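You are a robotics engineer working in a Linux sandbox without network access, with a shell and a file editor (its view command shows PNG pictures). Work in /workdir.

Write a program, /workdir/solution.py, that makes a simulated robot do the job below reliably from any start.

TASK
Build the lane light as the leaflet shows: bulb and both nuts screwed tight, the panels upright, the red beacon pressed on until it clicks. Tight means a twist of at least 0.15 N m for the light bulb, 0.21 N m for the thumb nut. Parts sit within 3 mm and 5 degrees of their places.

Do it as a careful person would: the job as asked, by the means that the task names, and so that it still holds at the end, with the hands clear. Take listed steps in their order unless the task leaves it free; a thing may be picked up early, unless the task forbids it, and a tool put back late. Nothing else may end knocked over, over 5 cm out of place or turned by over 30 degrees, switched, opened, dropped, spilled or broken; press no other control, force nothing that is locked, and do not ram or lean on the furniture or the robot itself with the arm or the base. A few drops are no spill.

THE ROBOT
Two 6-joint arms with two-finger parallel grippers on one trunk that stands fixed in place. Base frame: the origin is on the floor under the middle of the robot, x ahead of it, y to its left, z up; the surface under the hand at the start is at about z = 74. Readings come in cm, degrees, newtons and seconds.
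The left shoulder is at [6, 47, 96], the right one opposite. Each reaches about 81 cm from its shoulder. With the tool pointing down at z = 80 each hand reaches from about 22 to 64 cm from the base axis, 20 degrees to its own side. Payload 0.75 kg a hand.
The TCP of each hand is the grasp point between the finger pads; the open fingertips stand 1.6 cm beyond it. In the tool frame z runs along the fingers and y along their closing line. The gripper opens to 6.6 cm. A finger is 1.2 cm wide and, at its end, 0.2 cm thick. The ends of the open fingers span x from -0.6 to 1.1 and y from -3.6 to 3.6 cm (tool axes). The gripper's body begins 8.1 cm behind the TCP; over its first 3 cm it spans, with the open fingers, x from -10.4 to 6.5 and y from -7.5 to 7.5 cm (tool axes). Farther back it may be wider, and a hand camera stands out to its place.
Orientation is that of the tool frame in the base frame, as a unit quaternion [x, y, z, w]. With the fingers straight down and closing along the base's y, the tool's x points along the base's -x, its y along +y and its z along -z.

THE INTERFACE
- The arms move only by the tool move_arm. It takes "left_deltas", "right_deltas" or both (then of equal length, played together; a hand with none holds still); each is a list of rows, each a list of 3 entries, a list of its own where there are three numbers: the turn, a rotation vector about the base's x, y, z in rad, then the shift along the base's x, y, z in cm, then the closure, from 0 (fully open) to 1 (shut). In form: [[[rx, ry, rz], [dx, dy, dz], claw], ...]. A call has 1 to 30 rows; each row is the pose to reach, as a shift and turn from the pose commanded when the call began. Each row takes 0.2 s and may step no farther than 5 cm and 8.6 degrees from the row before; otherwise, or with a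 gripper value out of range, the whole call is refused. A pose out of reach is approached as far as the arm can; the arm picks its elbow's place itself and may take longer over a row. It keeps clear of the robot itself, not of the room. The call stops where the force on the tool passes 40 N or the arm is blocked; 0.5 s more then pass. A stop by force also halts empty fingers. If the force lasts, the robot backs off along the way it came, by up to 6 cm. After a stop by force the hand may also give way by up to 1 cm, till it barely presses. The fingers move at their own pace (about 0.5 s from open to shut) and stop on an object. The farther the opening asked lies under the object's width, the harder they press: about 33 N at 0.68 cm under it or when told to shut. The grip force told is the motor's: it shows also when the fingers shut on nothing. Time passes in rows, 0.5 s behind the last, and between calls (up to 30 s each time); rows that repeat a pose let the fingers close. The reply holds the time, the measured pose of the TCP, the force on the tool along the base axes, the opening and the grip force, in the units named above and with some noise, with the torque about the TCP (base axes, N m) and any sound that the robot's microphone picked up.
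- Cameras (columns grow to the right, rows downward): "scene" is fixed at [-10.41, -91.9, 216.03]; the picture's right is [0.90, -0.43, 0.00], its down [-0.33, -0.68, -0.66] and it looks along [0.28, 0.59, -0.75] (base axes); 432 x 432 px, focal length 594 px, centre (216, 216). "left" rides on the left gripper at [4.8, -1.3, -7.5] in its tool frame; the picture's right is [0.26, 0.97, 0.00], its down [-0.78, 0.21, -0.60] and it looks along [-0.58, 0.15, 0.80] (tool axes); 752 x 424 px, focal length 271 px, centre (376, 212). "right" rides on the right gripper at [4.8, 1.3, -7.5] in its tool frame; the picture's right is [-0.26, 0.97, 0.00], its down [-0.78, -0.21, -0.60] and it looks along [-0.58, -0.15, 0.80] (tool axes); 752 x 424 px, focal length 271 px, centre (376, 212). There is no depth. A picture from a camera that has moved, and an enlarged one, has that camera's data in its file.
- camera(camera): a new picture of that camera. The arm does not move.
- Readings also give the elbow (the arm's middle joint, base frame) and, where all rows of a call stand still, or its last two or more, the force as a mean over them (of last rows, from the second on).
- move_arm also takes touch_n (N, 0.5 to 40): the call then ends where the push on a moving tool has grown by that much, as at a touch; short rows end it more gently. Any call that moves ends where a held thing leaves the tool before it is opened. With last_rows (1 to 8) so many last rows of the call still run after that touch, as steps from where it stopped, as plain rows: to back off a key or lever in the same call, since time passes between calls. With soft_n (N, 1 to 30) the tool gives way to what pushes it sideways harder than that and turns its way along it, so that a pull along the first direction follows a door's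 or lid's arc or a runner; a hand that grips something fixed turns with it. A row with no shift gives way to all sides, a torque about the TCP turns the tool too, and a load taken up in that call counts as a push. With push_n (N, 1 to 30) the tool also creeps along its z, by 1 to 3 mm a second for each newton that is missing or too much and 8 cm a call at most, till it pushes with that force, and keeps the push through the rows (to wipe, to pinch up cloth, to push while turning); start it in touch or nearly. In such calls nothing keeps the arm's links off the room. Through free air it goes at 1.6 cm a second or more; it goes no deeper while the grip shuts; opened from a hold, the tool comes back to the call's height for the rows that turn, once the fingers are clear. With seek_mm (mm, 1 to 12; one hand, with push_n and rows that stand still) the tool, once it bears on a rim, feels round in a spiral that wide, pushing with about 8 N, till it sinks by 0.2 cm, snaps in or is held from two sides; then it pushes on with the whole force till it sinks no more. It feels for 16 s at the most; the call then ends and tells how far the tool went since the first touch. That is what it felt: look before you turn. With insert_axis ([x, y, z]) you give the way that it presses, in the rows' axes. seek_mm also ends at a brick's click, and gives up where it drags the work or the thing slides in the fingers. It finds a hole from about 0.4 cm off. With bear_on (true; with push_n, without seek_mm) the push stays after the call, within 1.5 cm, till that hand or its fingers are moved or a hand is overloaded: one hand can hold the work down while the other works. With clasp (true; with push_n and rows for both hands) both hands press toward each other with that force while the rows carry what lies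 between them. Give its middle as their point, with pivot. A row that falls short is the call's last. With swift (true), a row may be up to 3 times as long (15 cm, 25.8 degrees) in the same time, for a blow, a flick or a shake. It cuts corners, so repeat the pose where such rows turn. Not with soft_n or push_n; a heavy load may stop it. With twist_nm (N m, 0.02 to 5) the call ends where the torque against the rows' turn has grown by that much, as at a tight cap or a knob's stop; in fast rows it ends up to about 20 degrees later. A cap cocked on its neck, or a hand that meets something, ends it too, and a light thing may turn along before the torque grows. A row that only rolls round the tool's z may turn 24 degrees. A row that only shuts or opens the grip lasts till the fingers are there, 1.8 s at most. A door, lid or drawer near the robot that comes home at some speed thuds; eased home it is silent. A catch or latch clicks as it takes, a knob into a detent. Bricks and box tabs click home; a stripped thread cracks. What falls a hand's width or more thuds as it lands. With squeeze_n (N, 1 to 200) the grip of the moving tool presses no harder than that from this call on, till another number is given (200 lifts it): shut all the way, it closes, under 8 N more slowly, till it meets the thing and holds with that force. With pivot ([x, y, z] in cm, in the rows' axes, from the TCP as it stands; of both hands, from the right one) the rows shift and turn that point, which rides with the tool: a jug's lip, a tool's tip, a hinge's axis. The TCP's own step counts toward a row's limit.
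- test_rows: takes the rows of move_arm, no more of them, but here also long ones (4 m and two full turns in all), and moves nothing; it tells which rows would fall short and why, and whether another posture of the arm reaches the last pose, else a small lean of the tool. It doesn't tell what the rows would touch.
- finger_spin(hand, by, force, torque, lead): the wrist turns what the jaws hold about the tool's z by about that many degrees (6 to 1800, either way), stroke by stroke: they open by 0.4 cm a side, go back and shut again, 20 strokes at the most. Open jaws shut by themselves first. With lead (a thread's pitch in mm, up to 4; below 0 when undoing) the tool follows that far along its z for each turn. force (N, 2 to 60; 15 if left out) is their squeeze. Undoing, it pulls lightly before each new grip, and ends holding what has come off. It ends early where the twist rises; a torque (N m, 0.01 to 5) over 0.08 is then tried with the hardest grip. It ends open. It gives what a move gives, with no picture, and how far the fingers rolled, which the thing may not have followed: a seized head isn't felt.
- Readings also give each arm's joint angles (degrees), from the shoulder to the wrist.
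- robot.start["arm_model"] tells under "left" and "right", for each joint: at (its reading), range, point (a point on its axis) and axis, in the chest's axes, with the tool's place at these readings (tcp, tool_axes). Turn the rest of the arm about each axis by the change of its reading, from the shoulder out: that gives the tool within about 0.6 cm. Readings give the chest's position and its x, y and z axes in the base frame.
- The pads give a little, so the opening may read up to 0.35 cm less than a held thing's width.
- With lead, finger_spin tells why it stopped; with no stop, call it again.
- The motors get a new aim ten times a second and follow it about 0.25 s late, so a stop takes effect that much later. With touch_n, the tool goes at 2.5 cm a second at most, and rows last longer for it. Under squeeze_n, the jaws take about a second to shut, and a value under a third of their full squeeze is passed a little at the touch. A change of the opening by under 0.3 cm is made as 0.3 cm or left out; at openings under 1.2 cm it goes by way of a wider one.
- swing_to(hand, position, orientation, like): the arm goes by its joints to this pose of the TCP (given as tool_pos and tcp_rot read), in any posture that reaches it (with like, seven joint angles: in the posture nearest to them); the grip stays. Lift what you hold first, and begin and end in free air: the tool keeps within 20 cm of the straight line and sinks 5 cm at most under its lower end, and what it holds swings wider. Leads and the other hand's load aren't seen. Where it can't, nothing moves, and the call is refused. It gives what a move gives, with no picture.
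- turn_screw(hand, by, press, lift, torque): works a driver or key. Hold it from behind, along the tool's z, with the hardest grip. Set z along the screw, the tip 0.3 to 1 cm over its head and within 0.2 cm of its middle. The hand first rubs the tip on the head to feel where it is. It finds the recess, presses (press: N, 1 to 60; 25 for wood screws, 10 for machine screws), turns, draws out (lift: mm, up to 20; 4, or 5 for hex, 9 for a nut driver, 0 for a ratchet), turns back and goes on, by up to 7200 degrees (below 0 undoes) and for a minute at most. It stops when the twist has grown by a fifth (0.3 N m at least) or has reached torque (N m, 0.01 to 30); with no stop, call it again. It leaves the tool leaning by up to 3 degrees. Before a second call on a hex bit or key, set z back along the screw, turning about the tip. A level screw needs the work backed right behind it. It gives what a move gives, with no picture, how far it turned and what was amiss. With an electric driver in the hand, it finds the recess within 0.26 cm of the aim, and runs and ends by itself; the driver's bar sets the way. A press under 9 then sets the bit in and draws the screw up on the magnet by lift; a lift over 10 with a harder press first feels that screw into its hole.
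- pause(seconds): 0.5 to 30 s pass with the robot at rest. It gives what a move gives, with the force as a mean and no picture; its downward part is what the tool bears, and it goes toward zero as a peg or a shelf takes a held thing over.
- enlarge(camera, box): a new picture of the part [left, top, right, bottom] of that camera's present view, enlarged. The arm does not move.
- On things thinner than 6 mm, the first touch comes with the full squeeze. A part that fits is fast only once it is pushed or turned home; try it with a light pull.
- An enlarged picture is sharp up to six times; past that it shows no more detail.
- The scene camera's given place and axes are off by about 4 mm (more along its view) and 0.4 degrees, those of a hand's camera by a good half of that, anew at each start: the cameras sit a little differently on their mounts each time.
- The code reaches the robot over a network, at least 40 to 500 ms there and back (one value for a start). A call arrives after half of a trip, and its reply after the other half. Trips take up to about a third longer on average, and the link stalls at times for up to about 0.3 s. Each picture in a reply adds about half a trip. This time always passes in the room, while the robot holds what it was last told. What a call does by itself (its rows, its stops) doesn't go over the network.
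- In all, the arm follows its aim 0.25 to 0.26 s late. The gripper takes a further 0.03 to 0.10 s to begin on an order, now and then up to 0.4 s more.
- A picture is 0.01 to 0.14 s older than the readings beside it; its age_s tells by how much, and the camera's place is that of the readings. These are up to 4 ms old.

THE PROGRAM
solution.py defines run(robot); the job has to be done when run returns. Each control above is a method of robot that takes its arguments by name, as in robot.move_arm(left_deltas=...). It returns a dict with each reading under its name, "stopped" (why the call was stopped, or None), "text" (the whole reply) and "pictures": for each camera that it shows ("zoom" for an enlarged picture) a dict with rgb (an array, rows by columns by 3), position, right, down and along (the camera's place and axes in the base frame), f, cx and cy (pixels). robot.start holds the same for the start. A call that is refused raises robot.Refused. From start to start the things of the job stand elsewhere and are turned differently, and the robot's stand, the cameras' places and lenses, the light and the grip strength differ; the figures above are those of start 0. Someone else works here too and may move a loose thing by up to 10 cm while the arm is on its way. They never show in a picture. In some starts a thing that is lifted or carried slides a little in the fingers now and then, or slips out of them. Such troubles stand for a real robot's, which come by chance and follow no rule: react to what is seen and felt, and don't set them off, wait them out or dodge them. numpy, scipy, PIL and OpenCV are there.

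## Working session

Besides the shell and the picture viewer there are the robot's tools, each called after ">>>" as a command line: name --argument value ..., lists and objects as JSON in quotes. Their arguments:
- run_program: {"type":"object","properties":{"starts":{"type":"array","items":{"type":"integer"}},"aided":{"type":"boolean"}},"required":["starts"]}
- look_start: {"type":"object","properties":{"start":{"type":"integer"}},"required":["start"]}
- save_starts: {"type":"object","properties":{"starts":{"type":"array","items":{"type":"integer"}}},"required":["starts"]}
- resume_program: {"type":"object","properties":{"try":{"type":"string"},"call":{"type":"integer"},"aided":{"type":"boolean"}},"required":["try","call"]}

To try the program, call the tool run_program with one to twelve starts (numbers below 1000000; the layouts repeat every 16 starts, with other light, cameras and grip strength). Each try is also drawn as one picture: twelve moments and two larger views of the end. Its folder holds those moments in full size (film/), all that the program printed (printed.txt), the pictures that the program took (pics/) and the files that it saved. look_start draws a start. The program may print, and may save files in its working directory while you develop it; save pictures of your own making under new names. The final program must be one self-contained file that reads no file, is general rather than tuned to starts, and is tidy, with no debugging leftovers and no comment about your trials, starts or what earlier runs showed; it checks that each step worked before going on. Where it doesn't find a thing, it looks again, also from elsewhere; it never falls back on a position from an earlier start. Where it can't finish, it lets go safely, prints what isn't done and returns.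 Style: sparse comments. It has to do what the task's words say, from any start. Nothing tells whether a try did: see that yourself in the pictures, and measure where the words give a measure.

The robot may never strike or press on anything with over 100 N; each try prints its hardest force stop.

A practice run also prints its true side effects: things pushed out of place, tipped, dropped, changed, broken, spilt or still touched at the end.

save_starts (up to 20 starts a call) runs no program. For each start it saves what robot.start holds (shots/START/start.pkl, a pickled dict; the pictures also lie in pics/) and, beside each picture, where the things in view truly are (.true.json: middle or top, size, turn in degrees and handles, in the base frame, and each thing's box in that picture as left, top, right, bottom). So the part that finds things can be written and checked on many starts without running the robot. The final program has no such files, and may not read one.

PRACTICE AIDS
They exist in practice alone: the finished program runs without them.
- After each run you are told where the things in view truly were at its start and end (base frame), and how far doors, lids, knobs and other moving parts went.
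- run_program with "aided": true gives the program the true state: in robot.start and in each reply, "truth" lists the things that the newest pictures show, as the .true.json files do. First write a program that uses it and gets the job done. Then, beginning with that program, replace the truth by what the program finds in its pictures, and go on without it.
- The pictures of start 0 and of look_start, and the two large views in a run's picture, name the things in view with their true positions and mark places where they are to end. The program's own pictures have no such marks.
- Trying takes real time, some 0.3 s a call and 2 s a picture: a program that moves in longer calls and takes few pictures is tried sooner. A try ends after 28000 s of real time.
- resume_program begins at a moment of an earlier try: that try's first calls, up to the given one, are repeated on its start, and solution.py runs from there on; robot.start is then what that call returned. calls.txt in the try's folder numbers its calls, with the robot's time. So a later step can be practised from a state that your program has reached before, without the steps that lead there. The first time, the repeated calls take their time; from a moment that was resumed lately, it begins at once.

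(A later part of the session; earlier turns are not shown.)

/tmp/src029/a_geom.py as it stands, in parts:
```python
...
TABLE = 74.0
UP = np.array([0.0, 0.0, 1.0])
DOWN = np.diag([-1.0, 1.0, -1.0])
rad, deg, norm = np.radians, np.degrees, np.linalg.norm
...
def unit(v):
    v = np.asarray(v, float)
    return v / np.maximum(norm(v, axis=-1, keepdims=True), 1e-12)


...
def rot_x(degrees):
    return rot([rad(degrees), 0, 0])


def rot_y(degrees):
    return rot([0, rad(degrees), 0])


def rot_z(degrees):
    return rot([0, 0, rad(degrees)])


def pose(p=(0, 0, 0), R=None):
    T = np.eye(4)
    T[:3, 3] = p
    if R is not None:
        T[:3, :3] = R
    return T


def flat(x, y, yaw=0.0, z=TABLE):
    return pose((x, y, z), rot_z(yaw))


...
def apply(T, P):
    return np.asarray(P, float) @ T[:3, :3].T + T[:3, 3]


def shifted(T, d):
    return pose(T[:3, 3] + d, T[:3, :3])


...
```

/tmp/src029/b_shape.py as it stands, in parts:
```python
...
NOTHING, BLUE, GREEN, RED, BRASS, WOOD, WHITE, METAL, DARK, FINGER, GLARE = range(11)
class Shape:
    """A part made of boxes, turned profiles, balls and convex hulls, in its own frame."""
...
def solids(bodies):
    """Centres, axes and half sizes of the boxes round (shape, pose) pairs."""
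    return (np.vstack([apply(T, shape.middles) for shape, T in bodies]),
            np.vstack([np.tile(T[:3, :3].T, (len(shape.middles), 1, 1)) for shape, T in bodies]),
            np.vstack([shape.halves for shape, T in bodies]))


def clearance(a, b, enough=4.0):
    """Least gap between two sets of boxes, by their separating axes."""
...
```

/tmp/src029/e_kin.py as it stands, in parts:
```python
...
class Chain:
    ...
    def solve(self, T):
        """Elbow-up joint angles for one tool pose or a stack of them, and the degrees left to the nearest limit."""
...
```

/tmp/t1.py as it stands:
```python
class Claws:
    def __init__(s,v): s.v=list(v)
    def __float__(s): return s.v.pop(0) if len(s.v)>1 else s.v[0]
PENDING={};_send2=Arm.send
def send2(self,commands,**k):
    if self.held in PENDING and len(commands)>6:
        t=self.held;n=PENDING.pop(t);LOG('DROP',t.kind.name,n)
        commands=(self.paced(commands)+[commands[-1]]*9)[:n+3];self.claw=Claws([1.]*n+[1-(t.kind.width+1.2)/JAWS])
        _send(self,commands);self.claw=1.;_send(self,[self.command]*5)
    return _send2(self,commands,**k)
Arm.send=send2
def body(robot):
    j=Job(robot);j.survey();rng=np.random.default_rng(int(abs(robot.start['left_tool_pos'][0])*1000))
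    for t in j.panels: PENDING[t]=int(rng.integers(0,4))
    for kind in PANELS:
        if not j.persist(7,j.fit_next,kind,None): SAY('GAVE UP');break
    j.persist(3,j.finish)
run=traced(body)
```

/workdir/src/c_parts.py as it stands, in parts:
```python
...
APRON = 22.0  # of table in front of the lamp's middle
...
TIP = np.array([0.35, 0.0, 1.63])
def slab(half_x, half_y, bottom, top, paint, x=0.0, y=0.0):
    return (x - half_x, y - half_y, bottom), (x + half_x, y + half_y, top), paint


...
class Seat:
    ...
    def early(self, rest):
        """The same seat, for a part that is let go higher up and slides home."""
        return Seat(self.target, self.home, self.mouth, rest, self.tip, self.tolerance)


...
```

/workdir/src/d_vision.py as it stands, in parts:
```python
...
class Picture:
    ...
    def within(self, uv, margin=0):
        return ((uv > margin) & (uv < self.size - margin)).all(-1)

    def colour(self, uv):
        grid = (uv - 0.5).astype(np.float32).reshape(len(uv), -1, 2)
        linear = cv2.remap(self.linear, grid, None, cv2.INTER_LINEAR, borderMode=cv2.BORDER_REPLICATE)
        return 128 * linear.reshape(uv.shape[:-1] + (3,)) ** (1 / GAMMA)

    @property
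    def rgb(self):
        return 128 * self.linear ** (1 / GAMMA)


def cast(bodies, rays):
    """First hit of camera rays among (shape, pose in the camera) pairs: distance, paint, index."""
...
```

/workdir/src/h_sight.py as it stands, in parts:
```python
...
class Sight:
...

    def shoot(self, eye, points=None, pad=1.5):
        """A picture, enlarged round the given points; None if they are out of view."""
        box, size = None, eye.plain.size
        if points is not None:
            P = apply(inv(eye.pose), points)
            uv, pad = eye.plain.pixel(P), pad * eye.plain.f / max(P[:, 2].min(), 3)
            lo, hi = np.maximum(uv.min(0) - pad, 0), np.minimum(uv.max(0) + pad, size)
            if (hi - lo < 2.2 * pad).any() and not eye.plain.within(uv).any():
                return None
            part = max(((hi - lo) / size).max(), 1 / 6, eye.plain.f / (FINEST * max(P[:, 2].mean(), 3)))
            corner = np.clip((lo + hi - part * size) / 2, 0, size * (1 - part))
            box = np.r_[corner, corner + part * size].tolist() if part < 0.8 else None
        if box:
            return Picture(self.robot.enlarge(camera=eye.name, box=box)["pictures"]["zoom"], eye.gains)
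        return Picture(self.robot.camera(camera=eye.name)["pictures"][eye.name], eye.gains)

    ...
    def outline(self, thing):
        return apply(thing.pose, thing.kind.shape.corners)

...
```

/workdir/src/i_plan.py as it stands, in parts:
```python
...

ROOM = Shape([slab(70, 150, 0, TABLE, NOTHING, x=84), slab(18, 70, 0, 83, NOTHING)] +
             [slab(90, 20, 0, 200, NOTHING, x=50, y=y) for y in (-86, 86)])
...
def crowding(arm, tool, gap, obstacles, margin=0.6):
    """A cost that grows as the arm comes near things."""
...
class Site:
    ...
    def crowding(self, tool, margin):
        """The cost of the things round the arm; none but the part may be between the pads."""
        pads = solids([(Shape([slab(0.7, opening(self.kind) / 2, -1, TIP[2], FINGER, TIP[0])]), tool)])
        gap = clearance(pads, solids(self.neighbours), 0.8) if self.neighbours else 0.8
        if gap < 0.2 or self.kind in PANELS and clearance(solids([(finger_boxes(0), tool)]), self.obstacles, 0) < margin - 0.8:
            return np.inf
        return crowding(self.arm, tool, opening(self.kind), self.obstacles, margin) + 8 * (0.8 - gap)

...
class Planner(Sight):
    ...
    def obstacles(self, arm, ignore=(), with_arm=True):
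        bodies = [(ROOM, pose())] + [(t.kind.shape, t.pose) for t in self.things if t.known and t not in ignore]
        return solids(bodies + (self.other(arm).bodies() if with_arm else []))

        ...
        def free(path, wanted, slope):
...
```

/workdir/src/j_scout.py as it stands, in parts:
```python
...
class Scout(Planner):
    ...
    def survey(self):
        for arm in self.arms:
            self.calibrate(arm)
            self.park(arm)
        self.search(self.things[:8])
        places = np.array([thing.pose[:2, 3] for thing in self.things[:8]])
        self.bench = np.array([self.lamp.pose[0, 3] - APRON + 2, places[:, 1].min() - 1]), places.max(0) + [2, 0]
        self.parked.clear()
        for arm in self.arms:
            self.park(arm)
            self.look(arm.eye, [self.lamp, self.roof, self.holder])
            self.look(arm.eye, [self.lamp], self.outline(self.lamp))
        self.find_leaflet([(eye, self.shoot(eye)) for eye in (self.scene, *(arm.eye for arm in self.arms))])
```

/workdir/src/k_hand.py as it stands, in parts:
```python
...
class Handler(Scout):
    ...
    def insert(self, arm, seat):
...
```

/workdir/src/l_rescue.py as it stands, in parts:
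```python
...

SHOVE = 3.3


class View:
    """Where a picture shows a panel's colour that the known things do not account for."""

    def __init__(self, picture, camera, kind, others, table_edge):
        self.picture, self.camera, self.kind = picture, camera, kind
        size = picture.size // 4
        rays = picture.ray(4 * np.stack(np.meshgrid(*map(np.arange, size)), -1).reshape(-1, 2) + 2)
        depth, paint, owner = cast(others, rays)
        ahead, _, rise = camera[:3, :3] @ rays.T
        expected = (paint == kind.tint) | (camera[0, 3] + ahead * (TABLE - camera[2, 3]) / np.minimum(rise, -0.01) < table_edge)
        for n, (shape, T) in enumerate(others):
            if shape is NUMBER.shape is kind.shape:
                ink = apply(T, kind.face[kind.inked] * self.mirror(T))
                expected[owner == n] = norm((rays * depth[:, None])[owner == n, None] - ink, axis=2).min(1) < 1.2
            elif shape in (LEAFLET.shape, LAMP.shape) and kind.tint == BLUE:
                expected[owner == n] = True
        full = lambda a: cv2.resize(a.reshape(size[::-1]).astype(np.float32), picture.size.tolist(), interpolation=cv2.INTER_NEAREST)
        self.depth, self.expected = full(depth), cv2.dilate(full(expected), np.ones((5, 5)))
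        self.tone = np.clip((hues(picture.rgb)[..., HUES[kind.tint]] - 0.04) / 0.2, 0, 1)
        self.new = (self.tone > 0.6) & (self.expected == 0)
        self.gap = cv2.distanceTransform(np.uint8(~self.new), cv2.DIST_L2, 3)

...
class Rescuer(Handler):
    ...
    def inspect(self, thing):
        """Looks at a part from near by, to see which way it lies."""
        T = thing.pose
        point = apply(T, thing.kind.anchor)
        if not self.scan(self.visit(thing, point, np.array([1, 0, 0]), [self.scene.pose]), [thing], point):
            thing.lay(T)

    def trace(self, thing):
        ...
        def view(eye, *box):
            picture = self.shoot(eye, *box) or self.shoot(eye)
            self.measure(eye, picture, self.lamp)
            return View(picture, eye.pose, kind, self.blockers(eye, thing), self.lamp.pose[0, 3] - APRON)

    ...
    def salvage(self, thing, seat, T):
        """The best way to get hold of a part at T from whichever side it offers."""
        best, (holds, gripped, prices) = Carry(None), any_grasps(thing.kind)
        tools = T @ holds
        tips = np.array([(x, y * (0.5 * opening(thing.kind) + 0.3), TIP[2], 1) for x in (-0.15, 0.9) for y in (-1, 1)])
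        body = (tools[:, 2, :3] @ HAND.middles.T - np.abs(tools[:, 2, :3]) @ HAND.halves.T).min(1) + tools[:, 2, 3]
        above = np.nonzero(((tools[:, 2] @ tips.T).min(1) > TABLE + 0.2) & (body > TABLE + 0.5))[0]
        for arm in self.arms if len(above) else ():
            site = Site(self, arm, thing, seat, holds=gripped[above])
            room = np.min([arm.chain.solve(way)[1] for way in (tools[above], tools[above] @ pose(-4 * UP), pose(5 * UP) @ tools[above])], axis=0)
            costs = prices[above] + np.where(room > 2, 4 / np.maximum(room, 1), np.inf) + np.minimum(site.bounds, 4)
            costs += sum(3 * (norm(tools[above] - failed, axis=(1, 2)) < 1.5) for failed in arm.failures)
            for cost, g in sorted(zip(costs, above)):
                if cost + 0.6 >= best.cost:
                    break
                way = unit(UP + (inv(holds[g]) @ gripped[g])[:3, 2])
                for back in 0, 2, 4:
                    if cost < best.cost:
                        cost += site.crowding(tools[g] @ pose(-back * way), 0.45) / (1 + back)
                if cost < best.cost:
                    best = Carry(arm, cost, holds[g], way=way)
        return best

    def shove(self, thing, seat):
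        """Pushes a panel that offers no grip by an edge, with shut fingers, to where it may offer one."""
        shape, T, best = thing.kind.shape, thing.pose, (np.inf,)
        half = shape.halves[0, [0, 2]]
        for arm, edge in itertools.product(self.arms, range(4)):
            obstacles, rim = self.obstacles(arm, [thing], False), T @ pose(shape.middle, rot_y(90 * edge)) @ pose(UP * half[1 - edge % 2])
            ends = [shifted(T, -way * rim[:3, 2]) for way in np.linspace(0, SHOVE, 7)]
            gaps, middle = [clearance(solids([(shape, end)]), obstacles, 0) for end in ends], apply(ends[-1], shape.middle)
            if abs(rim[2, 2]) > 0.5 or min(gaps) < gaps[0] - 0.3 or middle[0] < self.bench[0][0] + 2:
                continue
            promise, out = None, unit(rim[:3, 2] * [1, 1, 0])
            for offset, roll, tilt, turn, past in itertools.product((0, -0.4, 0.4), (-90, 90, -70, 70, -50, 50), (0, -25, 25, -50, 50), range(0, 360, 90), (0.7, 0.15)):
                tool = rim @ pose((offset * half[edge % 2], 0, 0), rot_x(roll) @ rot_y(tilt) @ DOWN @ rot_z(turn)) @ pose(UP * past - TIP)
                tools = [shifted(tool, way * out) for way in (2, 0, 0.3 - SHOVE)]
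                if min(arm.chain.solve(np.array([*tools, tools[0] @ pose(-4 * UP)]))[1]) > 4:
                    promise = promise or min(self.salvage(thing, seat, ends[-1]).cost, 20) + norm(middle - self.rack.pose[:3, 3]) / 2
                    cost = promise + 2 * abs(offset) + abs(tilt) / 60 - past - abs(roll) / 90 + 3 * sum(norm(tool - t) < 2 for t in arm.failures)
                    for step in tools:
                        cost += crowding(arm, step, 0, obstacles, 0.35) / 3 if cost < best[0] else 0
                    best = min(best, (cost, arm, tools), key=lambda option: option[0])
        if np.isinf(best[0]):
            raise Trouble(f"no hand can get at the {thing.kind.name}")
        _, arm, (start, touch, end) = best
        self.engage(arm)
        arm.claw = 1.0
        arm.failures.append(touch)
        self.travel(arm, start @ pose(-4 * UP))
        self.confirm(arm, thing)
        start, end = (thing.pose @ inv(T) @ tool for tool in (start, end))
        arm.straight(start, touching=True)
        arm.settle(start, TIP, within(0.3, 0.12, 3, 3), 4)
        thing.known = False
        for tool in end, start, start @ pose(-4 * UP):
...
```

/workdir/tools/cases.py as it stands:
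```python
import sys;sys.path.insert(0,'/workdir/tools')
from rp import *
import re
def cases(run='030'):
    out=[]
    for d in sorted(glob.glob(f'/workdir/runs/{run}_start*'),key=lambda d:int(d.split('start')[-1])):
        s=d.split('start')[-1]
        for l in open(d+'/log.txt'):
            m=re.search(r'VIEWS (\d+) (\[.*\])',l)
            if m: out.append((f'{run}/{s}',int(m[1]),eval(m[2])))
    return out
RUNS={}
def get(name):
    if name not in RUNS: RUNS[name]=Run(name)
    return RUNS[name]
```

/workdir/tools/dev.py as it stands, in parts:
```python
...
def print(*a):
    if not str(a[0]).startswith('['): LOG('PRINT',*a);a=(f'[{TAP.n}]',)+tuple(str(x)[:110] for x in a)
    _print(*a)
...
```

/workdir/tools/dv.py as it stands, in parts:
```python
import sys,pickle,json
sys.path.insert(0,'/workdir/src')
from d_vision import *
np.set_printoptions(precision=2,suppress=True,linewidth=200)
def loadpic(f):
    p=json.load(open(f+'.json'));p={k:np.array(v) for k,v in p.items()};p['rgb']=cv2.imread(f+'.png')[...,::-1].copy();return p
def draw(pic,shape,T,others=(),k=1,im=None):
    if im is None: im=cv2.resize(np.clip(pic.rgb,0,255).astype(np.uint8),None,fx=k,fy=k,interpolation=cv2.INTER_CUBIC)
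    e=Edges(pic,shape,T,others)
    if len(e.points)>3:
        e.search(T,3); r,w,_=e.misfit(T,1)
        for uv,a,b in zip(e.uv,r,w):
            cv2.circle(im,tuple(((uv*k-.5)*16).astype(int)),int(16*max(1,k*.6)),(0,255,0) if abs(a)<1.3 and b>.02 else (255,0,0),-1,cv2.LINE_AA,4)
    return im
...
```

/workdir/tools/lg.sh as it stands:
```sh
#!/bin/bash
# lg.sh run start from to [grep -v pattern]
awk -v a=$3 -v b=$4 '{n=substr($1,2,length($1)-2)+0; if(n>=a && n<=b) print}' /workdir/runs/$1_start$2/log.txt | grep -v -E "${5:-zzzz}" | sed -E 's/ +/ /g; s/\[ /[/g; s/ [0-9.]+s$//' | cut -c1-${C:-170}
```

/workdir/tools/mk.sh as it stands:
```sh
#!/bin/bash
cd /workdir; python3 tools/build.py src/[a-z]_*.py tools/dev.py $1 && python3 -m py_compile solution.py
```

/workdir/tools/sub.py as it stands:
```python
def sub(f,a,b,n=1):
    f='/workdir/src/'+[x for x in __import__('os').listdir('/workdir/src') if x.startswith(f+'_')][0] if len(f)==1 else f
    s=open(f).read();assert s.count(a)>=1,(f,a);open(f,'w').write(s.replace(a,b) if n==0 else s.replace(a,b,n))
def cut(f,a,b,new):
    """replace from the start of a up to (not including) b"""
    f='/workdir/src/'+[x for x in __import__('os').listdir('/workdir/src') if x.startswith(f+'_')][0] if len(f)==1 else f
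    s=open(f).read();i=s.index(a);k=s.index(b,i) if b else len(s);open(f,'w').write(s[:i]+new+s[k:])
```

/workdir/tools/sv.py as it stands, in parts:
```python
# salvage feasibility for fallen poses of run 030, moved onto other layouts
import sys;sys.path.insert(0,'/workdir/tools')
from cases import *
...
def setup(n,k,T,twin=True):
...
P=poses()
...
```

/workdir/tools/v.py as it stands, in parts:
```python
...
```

View /tmp/m.png

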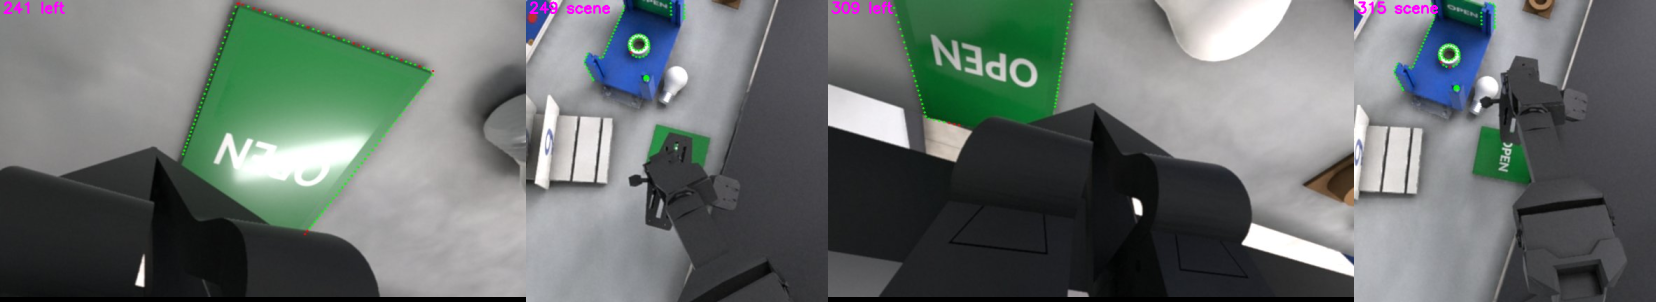

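```bash
cd /workdir && grep -n "ROOM\|APRON\|self.bench" src/*.py tools/pl.py | cut -c1-170; python3 - <<'E'
import sys;sys.path.insert(0,'/workdir/tools')
from sub import *
cut('i','ROOM = Shape','DETOUR','''STAND = Shape([slab(18, 70, 0, 83, NOTHING), slab(90, 20, 0, 200, NOTHING, x=50, y=-86)])
ROOM = Shape([slab(70, 150, 0, TABLE, NOTHING, x=70 - APRON), slab(90, 20, 0, 200, NOTHING, y=86)])  # about the lamp
''')
sub('i','''        bodies = [(ROOM, pose())] + [(t.kind.shape, t.pose) for t in self.things if t.known and t not in ignore]
''','''        bodies = [(STAND, pose()), (ROOM, pose(self.lamp.pose[:3, 3] * [1, 1, 0] * self.lamp.known))]
        bodies += [(t.kind.shape, t.pose) for t in self.things if t.known and t not in ignore]
''')
sub('h','''    def shoot(self, eye''','''    @property
    def brink(self):
        """The x of the table's near edge."""
        return self.lamp.pose[0, 3] - APRON

    def shoot(self, eye''')
sub('j','self.lamp.pose[0, 3] - APRON + 2','self.brink + 2')
sub('l','self.lamp.pose[0, 3] - APRON)','self.brink)')
sub('l','''        above = np.nonzero(((tools[:, 2] @ tips.T).min(1) > TABLE + 0.2) & (body > TABLE + 0.5))[0]''',
'''        free = (tools[:, 2] @ tips.T > TABLE + 0.2) | (tools[:, 0] @ tips.T < self.brink - 0.4)
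        above = np.nonzero(free.all(1) & (body > TABLE + 0.5))[0]''')
sub('l','''        expected = (paint == kind.tint) | (camera[0, 3] + ahead * (TABLE - camera[2, 3]) / np.minimum(rise, -0.01) < table_edge)''',
'''        below = camera[0, 3] + ahead * (TABLE - camera[2, 3]) / np.minimum(rise, -0.01) < brink
        expected = (paint == kind.tint) | below & (kind.tint == BLUE)''')
sub('l','others, table_edge','others, brink')
sub('l','''SHOVE = 3.3


''','')
cut('l','    def shove','        if np.isinf(best[0]):','''    def shove(self, thing, seat):
        """Pushes a panel that offers no grip by an edge: further onto the rack, or, if it lies flat, part way off the table."""
        shape, T, best = thing.kind.shape, thing.pose, (np.inf,)
        half, middle, prone = shape.halves[0, [0, 2]], apply(T, shape.middle), self.outline(thing)[:, 2].max() < TABLE + 1.2
        others = solids([(t.kind.shape, t.pose) for t in self.things if t.known and t is not thing])
        for arm, edge in itertools.product(self.arms, range(4)):
            obstacles, rim = self.obstacles(arm, [thing], False), T @ pose(shape.middle, rot_y(90 * edge)) @ pose(UP * half[1 - edge % 2])
            promise, out = None, unit(rim[:3, 2] * [1, 1, 0])
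            length = min(6 if prone else 3.3, (middle[0] - self.brink - 1.3) / max(out[0], 0.01))
            ends = [shifted(T, -way * rim[:3, 2]) for way in np.linspace(0, length, 9)]
            gaps, goal = [clearance(solids([(shape, end)]), others, 0.5) for end in ends], middle - length * out
            if abs(rim[2, 2]) > 0.5 or min(gaps) < gaps[0] - 0.3 or length < 0.8:
                continue
            for offset, roll, tilt, turn, past in itertools.product(
                    (0, -0.4, 0.4), (-90, 90, -70, 70, -50, 50), (0, -25, 25, -50, 50), range(0, 360, 90), (0.7, 0)):
                tool = rim @ pose((offset * half[edge % 2], 0, 0), rot_x(roll) @ rot_y(tilt) @ DOWN @ rot_z(turn)) @ pose(UP * past - TIP)
                tools = [shifted(tool, way * out) for way in (1.5, 0, 0.3 - length)]
                if min(arm.chain.solve(np.array([*tools, tools[0] @ pose(-4 * UP)]))[1]) > 4:
                    left = goal[0] if prone else norm(goal - self.rack.pose[:3, 3]) / 2
                    promise = promise or min(self.salvage(thing, seat, ends[-1]).cost, 20) + left
                    cost = promise + 2 * abs(offset) + abs(tilt) / 60 - past - abs(roll) / 90 + 3 * sum(norm(tool - t) < 2 for t in arm.failures)
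                    for step in tools:
                        cost += crowding(arm, step, 0, obstacles, 0.5) / 3 if cost < best[0] else 0
                    best = min(best, (cost, arm, tools), key=lambda option: option[0])
''')
E
timeout 575 python3 tools/sv.py 2>&1 | sed 's/\[\[.*\]\]//'
```

```text
src/c_parts.py:12:APRON = 22.0  # of table in front of the lamp's middle
src/h_sight.py:35:        self.parked, self.bench = set(), BENCH
src/i_plan.py:6:ROOM = Shape([slab(70, 150, 0, TABLE, NOTHING, x=84), slab(18, 70, 0, 83, NOTHING)] +
src/i_plan.py:148:        bodies = [(ROOM, pose())] + [(t.kind.shape, t.pose) for t in self.things if t.known and t not in ignore]
src/i_plan.py:224:        kind, (lo, hi), spots = thing.kind, self.bench, []
src/j_scout.py:85:        self.bench = np.array([self.lamp.pose[0, 3] - APRON + 2, places[:, 1].min() - 1]), places.max(0) + [2, 0]
src/l_rescue.py:132:            return View(picture, eye.pose, kind, self.blockers(eye, thing), self.lamp.pose[0, 3] - APRON)
src/l_rescue.py:184:            if abs(rim[2, 2]) > 0.5 or min(gaps) < gaps[0] - 0.3 or middle[0] < self.bench[0][0] + 2:
tools/pl.py:25:    places=np.array([t.pose[:2,3] for t in j.things[:8] if t.known]);j.bench=np.array([C[n][0]-APRON+2,places[:,1].min()-1]),places.max(0)+[2,0]
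0 030/0 10 lean 48  2.4(1s) 10.5(0s) 10.7(0s) 4.7(0s) 8.7(1s) 8.7(0s) 7.3(0s)
1 030/0 8 lean 102  inf(1s) 11.9(0s) 11.8(0s) 12.0(0s) 11.9(0s) 12.1(0s) 12.2(0s)
2 030/2 10 lean 26  1.9(1s) 2.9(0s) 4.2(0s) 2.4(0s) 1.7(0s) 5.1(0s) 2.2(0s)
3 030/2 8 lean 102  inf(1s) 11.3(0s) 11.4(0s) 11.3(0s) 11.3(0s) 11.4(0s) 11.5(0s)
4 030/3 10 lean 45  8.6(0s) 8.8(0s) 10.1(0s) 8.6(0s) 9.0(0s) 8.8(0s) 8.6(0s)
5 030/3 9 lean 11  5.4(0s) 8.9(1s) 8.9(0s) 8.9(1s) 5.2(0s) 8.9(0s) 8.9(1s)
6 030/4 9 lean 110  14.9(0s) inf(0s) 13.0(0s) 14.3(0s) inf(0s) inf(0s) inf(0s)
7 030/7 10 lean 60  1.9(0s) 2.8(0s) 4.4(0s) 2.3(0s) 1.9(0s) 5.1(0s) 2.4(0s)
8 030/7 8 lean 104  inf(0s) 11.8(0s) 11.8(0s) 12.0(0s) 11.8(0s) 12.0(0s) 12.1(0s)
9 030/8 11 lean 88  9.4(0s) 11.4(0s) 10.6(0s) 9.6(0s) 11.3(0s) 9.5(0s) 9.5(0s)
10 030/8 9 lean 29  inf(0s) 10.3(0s) 10.3(0s) 10.6(0s) 9.5(0s) 12.7(0s) inf(0s)
11 030/9 10 lean 43  1.8(0s) 3.0(0s) 4.3(0s) 2.4(0s) 1.8(0s) 5.1(0s) 2.6(0s)
12 030/9 8 lean 5  2.4(0s) 3.7(0s) 5.7(1s) 3.9(0s) 2.1(0s) 5.7(1s) 5.3(1s)
13 031/4 9 lean 28  11.5(0s) 11.3(0s) 12.7(1s) 11.3(1s) 11.2(0s) 13.5(0s) 11.4(0s)
14 031/3 11 lean 22  9.5(1s) 10.5(1s) inf(0s) 9.7(1s) 10.3(1s) 10.3(0s) 9.6(0s)
```

```bash
cd /workdir && cat > tools/sh.py <<'E'
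# offline: shove policy with ideal slides
import sys;sys.path.insert(0,'/workdir/tools')
from sv import *
import inspect
class Stop(Exception): pass
def play(j,th):
    seat=j.seats[th.kind][0].early(2.5);out=f'{apply(th.pose,th.kind.shape.middle)[:2].round()} ';t=time.time()
    def eng(arm):
        b=inspect.stack()[1].frame.f_locals['best'];arm.failures.append(b[2][1]);d=(b[2][2]-b[2][1])[:3,3];d+=.3*unit(d)
        n=th.T[:3,1];th.T=shifted(th.T,unit(d-n*(n@d))*norm(d));raise Stop
    j.engage=eng
    for k in range(10):
        c=j.salvage(th,seat,th.pose)
        if c.arm: return out+f'OK {c.arm.name} {c.cost:.1f} {time.time()-t:.0f}s'
        try: j.shove(th,seat)
        except Stop: out+=f'>{apply(th.pose,th.kind.shape.middle)[:2].round()} '
        except Trouble: return out+'STUCK'
    return out+'ENDLESS'
def case(a):
    if len(a)==2:
        name,k,T=P[a[0]];j,th=setup(a[1],k,T)
    else:
        n,k,seed=a;j,th=setup(n,k,pose());rng=np.random.default_rng(seed+100*n)
        while True:
            c=(j.rack.pose[:2,3]*.7+.3*j.lamp.pose[:2,3])+rng.normal(0,9,2)
            th.T=flat(*c,rng.uniform(0,360))@pose(UP*.2,rot_x(90))@pose(-th.kind.shape.middle)
            if clearance(solids([(th.kind.shape,th.T)]),solids([(t.kind.shape,t.pose) for t in j.things if t.known and t is not th]))>0 and c[0]>j.brink+2: break
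    return f'{a} '+play(j,th)
if __name__=='__main__':
    from multiprocessing import Pool
    L=[(1,0),(3,0),(8,0),(6,1),(6,7),(6,11),(6,13),(10,0),(10,13),(14,3)] if sys.argv[1]=='r' else [(n,k,s+k) for n in (0,1,3,4,7,11,13) for k in (8,10) for s in (0,1)]
    for s in Pool(2).imap(case,L): print(s,flush=True)
E
timeout 280 python3 tools/sh.py r; timeout 290 python3 tools/sh.py f
```

```text
(1, 0) [30. 35.] >[28. 38.] OK left 13.5 3s
(3, 0) [32. 36.] >[29. 38.] OK left 12.7 2s
(8, 0) [31. 36.] >[29. 39.] OK left 12.5 2s
(6, 1) [62. 31.] STUCK
(6, 7) [41. 39.] STUCK
(6, 11) [54. 19.] STUCK
(6, 13) [52. 19.] STUCK
(10, 0) [36. 39.] >[38. 36.] OK left 2.3 1s
(10, 13) [43. 24.] >[44. 21.] OK left 4.9 1s
(14, 3) [57. 22.] STUCK
(0, 8, 8) [26. 24.] >[25. 25.] STUCK
(0, 8, 9) [34. 17.] STUCK
(0, 10, 10) [57. 34.] >[61. 30.] STUCK
(0, 10, 11) [58. 22.] STUCK
(1, 8, 8) [82. 32.] STUCK
(1, 8, 9) [65. 23.] STUCK
(1, 10, 10) [40. 43.] >[34. 40.] OK left 14.1 1s
(1, 10, 11) [36. 24.] >[32. 28.] >[30. 27.] STUCK
(3, 8, 8) [31.  6.] >[26.  3.] >[25.  4.] STUCK
(3, 8, 9) [37. 24.] >[31. 25.] >[25. 25.] >[25. 24.] STUCK
(3, 10, 10) [34. 21.] >[28. 23.] >[25. 24.] STUCK
(3, 10, 11) [31.  4.] >[29. -2.] >[25.  0.] STUCK
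(4, 8, 8) [61. 40.] >[64. 45.] >[61. 40.] >[64. 45.] >[61. 40.] >[64. 45.] >[61. 40.] >[64. 45.] >[61. 40.] >[64. 45.] >[61. 40.] ENDLESS
(4, 8, 9) [34. 18.] >[33. 12.] >[31.  6.] >[33. 12.] >[31.  6.] >[33. 12.] >[31.  6.] >[33. 12.] >[34. 18.] >[33. 12.] >[34. 18.] ENDLESS
(4, 10, 10) [65. 28.] STUCK
(4, 10, 11) [65. 26.] STUCK
(7, 8, 8) [52. 25.] STUCK
(7, 8, 9) [53. 33.] STUCK
(7, 10, 10) [27. 40.] STUCK
(7, 10, 11) [47. 64.] >[42. 68.] >[37. 71.] >[32. 75.] >[27. 78.] >[22. 82.] >[20. 83.] STUCK
(11, 8, 8) [33. 20.] >[30. 21.] OK left 12.6 1s
(11, 8, 9) [62. 12.] STUCK
(11, 10, 10) [34.  6.] >[30.  6.] OK right 12.9 2s
(11, 10, 11) [34.  9.] >[30. 13.] STUCK
(13, 8, 8) [28. 34.] >[23. 31.] >[20. 29.] STUCK
(13, 8, 9) [38. 41.] >[33. 44.] >[28. 47.] >[22. 50.] >[20. 51.] STUCK
(13, 10, 10) [28.  7.] STUCK
(13, 10, 11) [23. 31.] >[20. 31.] STUCK
```

```bash
cd /workdir && tail -n +12 /tmp/t2.py; cp /tmp/t1.py tools/t1.py; cp /tmp/t2.py tools/t2.py; sed -i 's/rng.integers(0,4)/rng.integers(1,7)/' tools/t1.py; tools/mk.sh tools/t1.py
```

```text
                if arm.chain.solve(T)[1]>8 and clearance(solids(arm.bodies(arm.chain.solve(T)[0],6)),j.obstacles(arm,[thing]))>1.2: break
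            j.travel(arm,T);LOG('TUMBLE',a)
            arm.held=None;thing.put(None,thing.pose,on_table(3,30));thing.known=False;arm.grip(opening(thing.kind));arm.send([arm.command]*10)
            raise Trouble('dropped')
        def rescue():
            if not thing.known: j.relocate(thing)
            SAY(TRUE(thing))
            arm=j.fetch(thing,seat);j.look(j.scene,[thing],j.outline(thing));SAY('HELD',TRUE(thing));j.put_aside(arm)
        if j.persist(4,tumble): j.persist(4,rescue)
    j.persist(3,j.finish)
run=traced(body)
```

>>> run_program --starts '[0,1,3,4,7,9,14,6]' --aided true

```text
start 0: the program ran to its end; ended at 769 s after 524 calls; force stops 0; side effects: none; picture: runs/035_start0/film.png
truly, at the start (base frame, cm): side panel middle [34.2, 38.7, 79.9], turned -53.0 degrees; number panel middle [41.4, 44.1, 79.9], turned -53.0 degrees; side panel middle [37.8, 41.4, 79.9], turned -53.0 degrees; number panel middle [45.0, 46.8, 79.9], turned -53.0 degrees; lamp roof middle [56.2, -8.2, 75.2], turned 134.0 degrees; light bulb middle [58.8, 18.1, 75.9], turned -13.0 degrees; thumb nut middle [39.4, -7.3, 74.7], turned 132.0 degrees; thumb nut middle [32.7, 27.3, 74.7], turned 72.0 degrees; red beacon middle [47.1, -25.9, 76.4], turned 114.0 degrees; bulb holder middle [33.0, 0.0, 75.0], turned -90.0 degrees; panel rack middle [39.8, 42.9, 75.0], turned -53.0 degrees
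truly, at the end (base frame, cm): side panel middle [46.1, 10.6, 82.4], turned 0.0 degrees; number panel middle [51.3, 18.9, 82.4], turned -90.0 degrees; side panel middle [46.0, 27.2, 82.4], turned 0.0 degrees; number panel middle [40.7, 18.9, 82.4], turned -90.0 degrees; lamp roof middle [56.2, -8.2, 75.2], turned 134.0 degrees; light bulb middle [58.8, 18.1, 75.9], turned -13.0 degrees; thumb nut middle [39.4, -7.3, 74.7], turned 132.0 degrees; thumb nut middle [32.7, 27.3, 74.7], turned 72.0 degrees; red beacon middle [47.1, -25.9, 76.4], turned 114.0 degrees; panel rack middle [39.7, 43.1, 75.0], turned -53.0 degrees
[43] setback: the side panel slipped out of the fingers
[79] setback: the side panel slipped out of the fingers
[181] setback: the side panel was not gripped
[199] setback: the side panel was not gripped
[217] setback: the side panel was not gripped
[235] setback: the side panel was not gripped
[336] setback: the number panel slipped out of the fingers
[439] setback: the number panel slipped out of the fingers

start 1: the program ran to its end; ended at 732 s after 472 calls; force stops 1, the hardest at 42 N; side effects: none; picture: runs/035_start1/film.png
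truly, at the start (base frame, cm): side panel middle [51.3, 37.1, 79.9], turned -75.0 degrees; number panel middle [60.0, 39.5, 79.9], turned -75.0 degrees; side panel middle [55.6, 38.3, 79.9], turned -75.0 degrees; number panel middle [64.3, 40.7, 79.9], turned -75.0 degrees; lamp roof middle [65.1, -14.9, 75.2], turned -35.0 degrees; light bulb middle [61.9, 20.7, 75.9], turned -65.0 degrees; thumb nut middle [34.3, 12.4, 74.7], turned 171.0 degrees; thumb nut middle [41.1, 3.8, 74.7], turned -94.0 degrees; red beacon middle [46.7, -16.5, 76.4], turned -39.0 degrees; bulb holder middle [38.0, -5.0, 75.0], turned -90.0 degrees
truly, at the end (base frame, cm): side panel middle [51.1, 5.7, 82.4], turned 0.0 degrees; number panel middle [61.2, 38.9, 76.2], turned -91.0 degrees; side panel middle [51.0, 22.3, 82.4], turned 0.0 degrees; number panel middle [45.7, 14.1, 82.4], turned -90.0 degrees; lamp roof middle [65.1, -14.9, 75.2], turned -35.0 degrees; light bulb middle [61.9, 20.7, 75.9], turned -65.0 degrees; thumb nut middle [34.3, 12.4, 74.7], turned 171.0 degrees; thumb nut middle [41.1, 3.8, 74.7], turned -94.0 degrees; red beacon middle [46.7, -16.5, 76.4], turned -39.0 degrees; panel rack middle [63.2, 40.6, 75.0], turned -99.0 degrees
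[44] setback: the side panel slipped out of the fingers
[124] setback: the side panel slipped out of the fingers
[200] setback: the number panel slipped out of the fingers
[306] setback: the number panel is not where it was
[338] setback: the number panel slipped out of the fingers
[367] setback: the number panel was not gripped
[377] setback: the number panel is not where it was
[404] setback: the left hand met something
[423] setback: the number panel is not where it was
[470] setback: the number panel was not gripped
[470] GAVE UP

start 3: the program ran to its end; ended at 690 s after 450 calls; force stops 0; side effects: none; picture: runs/035_start3/film.png
truly, at the start (base frame, cm): side panel middle [46.9, 25.7, 79.9], turned -113.0 degrees; number panel middle [55.2, 22.2, 79.9], turned -113.0 degrees; side panel middle [51.1, 23.9, 79.9], turned -113.0 degrees; number panel middle [59.4, 20.4, 79.9], turned -113.0 degrees; lamp roof middle [65.7, -32.9, 75.2], turned 90.0 degrees; light bulb middle [31.5, 1.1, 75.9], turned -161.0 degrees; thumb nut middle [35.0, -12.4, 74.7], turned 23.0 degrees; thumb nut middle [51.7, -39.4, 74.7], turned 82.0 degrees; red beacon middle [35.7, -34.9, 76.4], turned 12.0 degrees; bulb holder middle [33.0, -25.0, 75.0], turned -90.0 degrees; panel rack middle [53.4, 23.0, 75.0], turned -113.0 degrees
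truly, at the end (base frame, cm): side panel middle [46.0, -14.3, 82.4], turned -180.0 degrees; number panel middle [51.3, -5.9, 82.4], turned -90.0 degrees; side panel middle [45.9, 2.4, 82.4], turned -180.0 degrees; number panel middle [40.7, -5.9, 82.4], turned -90.0 degrees; lamp roof middle [65.7, -32.9, 75.2], turned 90.0 degrees; light bulb middle [31.5, 1.1, 75.9], turned -161.0 degrees; thumb nut middle [35.0, -12.4, 74.7], turned 23.0 degrees; thumb nut middle [51.7, -39.4, 74.7], turned 82.0 degrees; red beacon middle [35.7, -34.9, 76.4], turned 12.0 degrees; bulb holder middle [33.0, -25.0, 75.0], turned -90.0 degrees; panel rack middle [53.4, 23.0, 75.0], turned -112.0 degrees
[48] setback: the side panel slipped out of the fingers
[151] setback: the side panel slipped out of the fingers
[236] setback: the number panel slipped out of the fingers
[357] setback: the number panel slipped out of the fingers

start 4: the program ran to its end; ended at 648 s after 385 calls; force stops 0; side effects: none; picture: runs/035_start4/film.png
truly, at the start (base frame, cm): side panel middle [37.2, 34.1, 79.9], turned -90.0 degrees; number panel middle [46.2, 34.1, 79.9], turned -90.0 degrees; side panel middle [41.7, 34.1, 79.9], turned -90.0 degrees; number panel middle [50.7, 34.0, 79.9], turned -90.0 degrees; lamp roof middle [51.6, -18.8, 75.2], turned -130.0 degrees; light bulb middle [30.1, 8.1, 75.9], turned -173.0 degrees; thumb nut middle [28.6, -2.0, 74.7], turned -127.0 degrees; thumb nut middle [42.8, -38.4, 74.7], turned -152.0 degrees; red beacon middle [30.6, -25.4, 76.4], turned -10.0 degrees; bulb holder middle [33.0, -10.0, 75.0], turned -90.0 degrees; panel rack middle [44.2, 34.1, 75.0], turned -90.0 degrees
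truly, at the end (base frame, cm): side panel middle [46.1, 0.8, 82.4], turned 180.0 degrees; number panel middle [40.7, 9.1, 82.5], turned 90.0 degrees; side panel middle [45.9, 17.3, 82.4], turned 0.0 degrees; number panel middle [51.2, 8.9, 82.4], turned -90.0 degrees; lamp roof middle [51.6, -18.8, 75.2], turned -130.0 degrees; light bulb middle [30.1, 8.1, 75.9], turned -173.0 degrees; thumb nut middle [28.6, -2.0, 74.7], turned -127.0 degrees; red beacon middle [30.6, -25.4, 76.4], turned -10.0 degrees; panel rack middle [44.1, 34.1, 75.0], turned -90.0 degrees
[48] setback: the side panel slipped out of the fingers
[90] setback: the side panel slipped out of the fingers
[232] setback: the number panel slipped out of the fingers
[316] setback: the number panel slipped out of the fingers

start 7: the program ran to its end; ended at 913 s after 516 calls; force stops 1, the hardest at 62 N; side effects: none; picture: runs/035_start7/film.png
truly, at the start (base frame, cm): side panel middle [36.1, 50.4, 79.9], turned -113.0 degrees; number panel middle [44.4, 46.9, 79.9], turned -113.0 degrees; side panel middle [40.3, 48.7, 79.9], turned -113.0 degrees; number panel middle [48.6, 45.2, 79.9], turned -113.0 degrees; lamp roof middle [51.2, -0.7, 75.2], turned 16.0 degrees; light bulb middle [52.3, 24.3, 75.9], turned -123.0 degrees; thumb nut middle [29.7, 28.8, 74.7], turned 26.0 degrees; thumb nut middle [38.9, -25.5, 74.7], turned 83.0 degrees; red beacon middle [50.0, -14.6, 76.4], turned -86.0 degrees; panel rack middle [42.6, 47.7, 75.0], turned -113.0 degrees; five dollar bundle middle [42.5, -71.1, 77.8], turned 0.0 degrees; twenty dollar bundle middle [42.5, -74.9, 77.8], turned 0.0 degrees; one dollar bundle middle [42.5, -78.7, 77.8], turned 0.0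 degrees; ten dollar bundle middle [42.5, -82.5, 77.8], turned 0.0 degrees
truly, at the end (base frame, cm): side panel middle [41.1, 32.3, 82.4], turned -180.0 degrees; number panel middle [46.3, 24.1, 82.4], turned -90.0 degrees; side panel middle [41.1, 15.7, 82.4], turned 0.0 degrees; number panel middle [35.7, 24.0, 82.4], turned -90.0 degrees; lamp roof middle [51.2, -0.7, 75.2], turned 16.0 degrees; light bulb middle [52.3, 24.3, 75.9], turned -123.0 degrees; thumb nut middle [29.7, 28.8, 74.7], turned 26.0 degrees; thumb nut middle [38.9, -25.5, 74.7], turned 83.0 degrees; red beacon middle [50.0, -14.6, 76.4], turned -86.0 degrees; panel rack middle [42.4, 47.1, 75.0], turned -131.0 degrees; five dollar bundle middle [42.5, -71.1, 77.8], turned 0.0 degrees
[45] setback: the side panel slipped out of the fingers
[154] setback: the side panel is not where it was
[184] setback: the side panel slipped out of the fingers
[258] setback: the number panel is not where it was
[288] setback: the number panel slipped out of the fingers
[317] setback: the number panel was not gripped
[332] setback: the number panel was not gripped
[391] setback: the number panel is not where it was
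[420] setback: the number panel slipped out of the fingers

start 9: the program ran to its end; ended at 696 s after 415 calls; force stops 0; side effects: none; picture: runs/035_start9/film.png
truly, at the start (base frame, cm): side panel middle [43.6, 42.3, 79.9], turned -121.0 degrees; number panel middle [51.3, 37.7, 79.9], turned -121.0 degrees; side panel middle [47.5, 40.0, 79.9], turned -121.0 degrees; number panel middle [55.2, 35.3, 79.9], turned -121.0 degrees; lamp roof middle [53.7, -11.8, 75.2], turned -72.0 degrees; light bulb middle [31.4, -12.5, 75.9], turned -95.0 degrees; thumb nut middle [32.5, -22.8, 74.7], turned -52.0 degrees; thumb nut middle [34.4, 12.1, 74.7], turned -28.0 degrees; red beacon middle [40.0, -19.5, 76.4], turned 97.0 degrees; bulb holder middle [38.0, -5.0, 75.0], turned -90.0 degrees; panel rack middle [49.6, 38.7, 75.0], turned -121.0 degrees
truly, at the end (base frame, cm): side panel middle [51.0, 5.6, 82.4], turned 0.0 degrees; number panel middle [56.3, 13.9, 82.4], turned -90.0 degrees; side panel middle [51.1, 22.2, 82.4], turned -180.0 degrees; number panel middle [45.7, 14.1, 82.4], turned 90.0 degrees; lamp roof middle [53.7, -11.8, 75.2], turned -72.0 degrees; light bulb middle [31.4, -12.5, 75.9], turned -95.0 degrees; thumb nut middle [32.5, -22.8, 74.7], turned -52.0 degrees; thumb nut middle [34.4, 12.1, 74.7], turned -28.0 degrees; red beacon middle [40.0, -19.5, 76.4], turned 97.0 degrees; panel rack middle [49.4, 38.8, 75.0], turned -121.0 degrees
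[43] setback: the side panel slipped out of the fingers
[144] setback: the side panel slipped out of the fingers
[222] setback: the number panel slipped out of the fingers
[339] setback: the number panel slipped out of the fingers

start 14: the program ran to its end; ended at 230 s after 110 calls; force stops 0; side effects: light side0 is still touched; picture: runs/035_start14/film.png
truly, at the start (base frame, cm): side panel middle [41.2, 35.4, 79.9], turned -78.0 degrees; number panel middle [50.0, 37.3, 79.9], turned -78.0 degrees; side panel middle [45.6, 36.3, 79.9], turned -78.0 degrees; number panel middle [54.4, 38.2, 79.9], turned -78.0 degrees; lamp roof middle [52.6, -11.6, 75.2], turned 49.0 degrees; light bulb middle [31.4, 30.1, 75.9], turned 82.0 degrees; thumb nut middle [34.0, -32.3, 74.7], turned -18.0 degrees; thumb nut middle [34.4, -21.7, 74.7], turned -87.0 degrees; red beacon middle [40.8, -33.0, 76.4], turned -116.0 degrees; bulb holder middle [33.0, -5.0, 75.0], turned -90.0 degrees; panel rack middle [48.0, 36.8, 75.0], turned -78.0 degrees
truly, at the end (base frame, cm): side panel middle [32.1, 37.6, 102.8], turned -59.0 degrees; number panel middle [50.0, 37.3, 79.9], turned -78.0 degrees; side panel middle [45.6, 36.3, 79.9], turned -78.0 degrees; number panel middle [54.4, 38.2, 79.9], turned -78.0 degrees; lamp roof middle [52.6, -11.6, 75.2], turned 49.0 degrees; light bulb middle [29.0, 25.8, 75.9], turned -68.0 degrees; thumb nut middle [34.0, -32.3, 74.7], turned -18.0 degrees; thumb nut middle [34.4, -21.7, 74.7], turned -87.0 degrees; red beacon middle [40.8, -33.0, 76.4], turned -116.0 degrees; panel rack middle [48.0, 36.8, 75.0], turned -78.0 degrees
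[44] setback: the side panel slipped out of the fingers
[82] setback: the side panel is not where it was
[87] setback: the side panel is not where it was
[92] setback: the side panel is not where it was
[97] setback: the side panel is not where it was
[102] setback: the side panel is not where it was
[107] setback: the side panel is not where it was
[107] GAVE UP

start 6: the program ran to its end; ended at 665 s after 414 calls; force stops 0; side effects: none; picture: runs/035_start6/film.png
truly, at the start (base frame, cm): side panel middle [52.6, 39.4, 79.9], turned -73.0 degrees; number panel middle [61.2, 42.1, 79.9], turned -73.0 degrees; side panel middle [56.9, 40.8, 79.9], turned -73.0 degrees; number panel middle [65.5, 43.4, 79.9], turned -73.0 degrees; lamp roof middle [59.5, -7.7, 75.2], turned -164.0 degrees; light bulb middle [59.5, -25.1, 75.9], turned -92.0 degrees; thumb nut middle [43.2, 3.5, 74.7], turned 87.0 degrees; thumb nut middle [43.3, -27.8, 74.7], turned -108.0 degrees; red beacon middle [34.6, -19.5, 76.4], turned 109.0 degrees; bulb holder middle [38.0, -5.0, 75.0], turned -90.0 degrees; panel rack middle [59.3, 41.5, 75.0], turned -73.0 degrees
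truly, at the end (base frame, cm): side panel middle [51.1, 5.7, 82.4], turned 0.0 degrees; number panel middle [56.4, 13.9, 82.4], turned -90.0 degrees; side panel middle [51.1, 22.3, 82.4], turned -180.0 degrees; number panel middle [45.7, 13.9, 82.4], turned -90.0 degrees; lamp roof middle [59.5, -7.7, 75.2], turned -164.0 degrees; light bulb middle [59.5, -25.1, 75.9], turned -92.0 degrees; thumb nut middle [43.2, 3.5, 74.7], turned 87.0 degrees; thumb nut middle [43.3, -27.8, 74.7], turned -108.0 degrees; red beacon middle [34.6, -19.5, 76.4], turned 109.0 degrees; panel rack middle [56.5, 45.3, 75.0], turned -93.0 degrees; bulb holder middle [38.0, -5.0, 75.0], turned -90.0 degrees
[48] setback: the side panel slipped out of the fingers
[130] setback: the side panel slipped out of the fingers
[214] setback: the number panel slipped out of the fingers
[311] setback: the number panel is not where it was
[342] setback: the number panel slipped out of the fingers
```

```bash
cd /workdir && C=170 tools/lg.sh 035 14 44 92 "edge|send|find|plan|grip .*6.6|salvage none|see .* base|see .*number" | head -60; S=0.6 tools/v.py 035/14 75-82
```

```text
[44] PRINT setback: the side panel slipped out of the fingers
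[45] grip left (2.0,) gap 1.99 0.00
[46] straight left [0.01 -0.13 -0. 0.12 -0.48 -0.35] F [0.9 -0.6 -1.6]
[46] STEP side panel t=72
[47] travel left [44.17 44.25 107.2 ] miss [-0.04 0.17 0.07 0.17 0.23 0.33]
[50] travel left [28.57 30.78 100.08] miss [0.01 0.02 0.06 -0.14 -0.08 -0.36]
[53] see left side panel ok 124/127 [0.14 0.17 0.16 3.68 -2.87 0.4 ]
[53] see left side panel ok 58/59 [-0.01 -0.09 0.04 0.15 0.54 -0.02]
[54] see scene side panel ok 87/89 [-0.02 0.02 0.02 0.07 -0.49 0.08]
[54] see scene side panel ok 44/47 [-0.03 -0.02 0.06 0.04 -0.22 -0.02]
[57] travel left [39.79 37.37 101.98] miss [-0.06 -0.03 0.07 -0.24 0.06 0.37]
[60] see left side panel ok 95/115 [0. 0.02 0. 0.06 -0.06 -0.15]
[60] see left side panel ok 79/88 [0.02 0.01 -0.03 -0.06 0.11 0.04]
[61] see scene side panel ok 90/90 [0.01 -0.02 0.03 -0.02 -0.12 0.07]
[61] see scene side panel ok 48/49 [-0.01 -0.02 0.03 0.01 -0.07 0. ]
[61] relocate FOUND side panel [38.03 33.5 75.65] lean 103 TRUE [37.3, 33.5, 75.6] tilt 104
[62] salvage left 12.0 at [-4.21 0.95 4.38] z [0.65 -0.72 0.26] way [-0.04 0.39 0.92]
[62] salvage left 12.0 at [-4.21 0.95 4.38] z [0.65 -0.72 0.26] way [-0.04 0.39 0.92]
[62] salvage left 12.0 at [-4.21 0.95 4.38] z [0.65 -0.72 0.26] way [-0.04 0.39 0.92]
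[62] salvage left 12.0 at [-4.21 0.95 4.38] z [0.65 -0.72 0.26] way [-0.04 0.39 0.92]
[62] salvage left 12.0 at [-4.21 0.95 4.38] z [0.65 -0.72 0.26] way [-0.04 0.39 0.92]
[62] salvage left 12.0 at [-4.21 0.95 4.38] z [0.65 -0.72 0.26] way [-0.04 0.39 0.92]
[62] salvage left 12.0 at [-4.21 0.95 4.38] z [0.65 -0.72 0.26] way [-0.04 0.39 0.92]
[64] travel left [36.87 42.56 78.95] miss [-0.05 0.01 -0.01 0.17 -0.05 -0.23]
[65] see left side panel ok 114/128 [-0.01 -0.1 0.05 -0.42 -0.46 0.09]
[66] straight left [-0.02 0.09 -0.06 0.49 0.02 -0.06] F [1. 0.9 1.9]
[67] see left side panel ok 120/132 [-0.03 -0.04 -0.03 -0.13 -0.13 -0.01]
[68] settle left None 1 [-0.06 0.58 0.19 0.61 0.14 -0.05] -> [0.07 -0.03 0.08 0.04 -0.03 -0.04]
[69] straight left [0.06 -0.01 0.03 -0. 0.05 0.21] F [0.7 0.7 1.4]
[70] see left side panel ok 123/136 [0.01 -0.01 0.01 0.02 0.05 0.01]
[71] straight left [-0.04 -0.01 -0.03 -0.14 0.09 0.02] F [-1.6 -1.1 2.3]
[72] settle left None 1 [-0.07 0.22 0.08 -0.14 0.09 0.02] -> [-0.02 0.03 -0.05 0.04 0.04 0.08]
[73] grip left (0,) gap 1.61 33.10
[74] straight left [0.01 -0.21 -0.13 -0.16 -0.34 -0.14] F [-0.5 -0.3 -2.8]
[75] see left side panel ok 30/32 [0.04 -0.51 -0.6 -0.68 3.77 -3.44]
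[75] pick side panel in hand [0.22 -2.51 0.97 46.08 -0.63 -12.24]
[77] travel left [31.84 14.02 109.09] miss [-0.16 0.02 0.09 0.26 -0.16 0.1 ]
[78] see right side panel ok 90/90 [-0.16 0.08 -0.92 -0.13 -4.77 0.43]
[79] see scene side panel ok 126/127 [0.01 0.13 -0.09 -0.36 0.04 -0.32]
[79] examine side panel [31.67 14.05 104.05] lean 100 TRUE [31.0, 14.1, 104.1] tilt 99 grip at [-4.99 -0. 4.78] z [0.99 0. 0.17]
[80] travel left [41.37 4.95 103.34] miss [0.03 0.05 -0.04 -0.25 0.27 0.05]
[81] travel right [43.68 -10.85 105.48] miss [-0.09 0.11 -0.15 -0.13 0.13 -0.15]
[82] see right side panel NO 0/50 [0. 0. 0. 0. 0. 0.]
[82] PRINT setback: the side panel is not where it was
[83] straight left [0.1 0.01 0.06 -0.51 -0.16 0.61] F [1.8 0. -2.8]
[83] STEP side panel t=155
[84] travel right [23.04 -32.95 108.85] miss [-0.02 0.03 0.11 -0.04 -0.22 0.19]
[85] travel left [41.3 4.91 103.27] miss [-0.03 0.02 -0.11 0.34 -0.06 -0.2 ]
[86] travel right [43.66 -11.14 105.36] miss [0.04 -0.11 -0.04 0.03 0.02 0.13]
[87] see right side panel NO 0/49 [0. 0. 0. 0. 0. 0.]
[87] PRINT setback: the side panel is not where it was
[88] straight left [0.08 -0.07 0.03 -0.24 -0.13 -0.06] F [0.6 -0.3 -2.8]
[88] STEP side panel t=168
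[89] travel right [23.06 -32.94 108.73] miss [0. 0.04 -0.01 -0.02 0.17 0.05]
[90] travel left [41.27 4.87 103.39] miss [-0.07 -0.02 0.02 0.22 -0.02 -0.19]
[91] travel right [43.48 -11.08 105.59] miss [-0.11 -0.01 0.02 0.01 0.04 0.08]
[92] see right side panel NO 0/50 [0. 0. 0. 0. 0. 0.]
[92] PRINT setback: the side panel is not where it was
```

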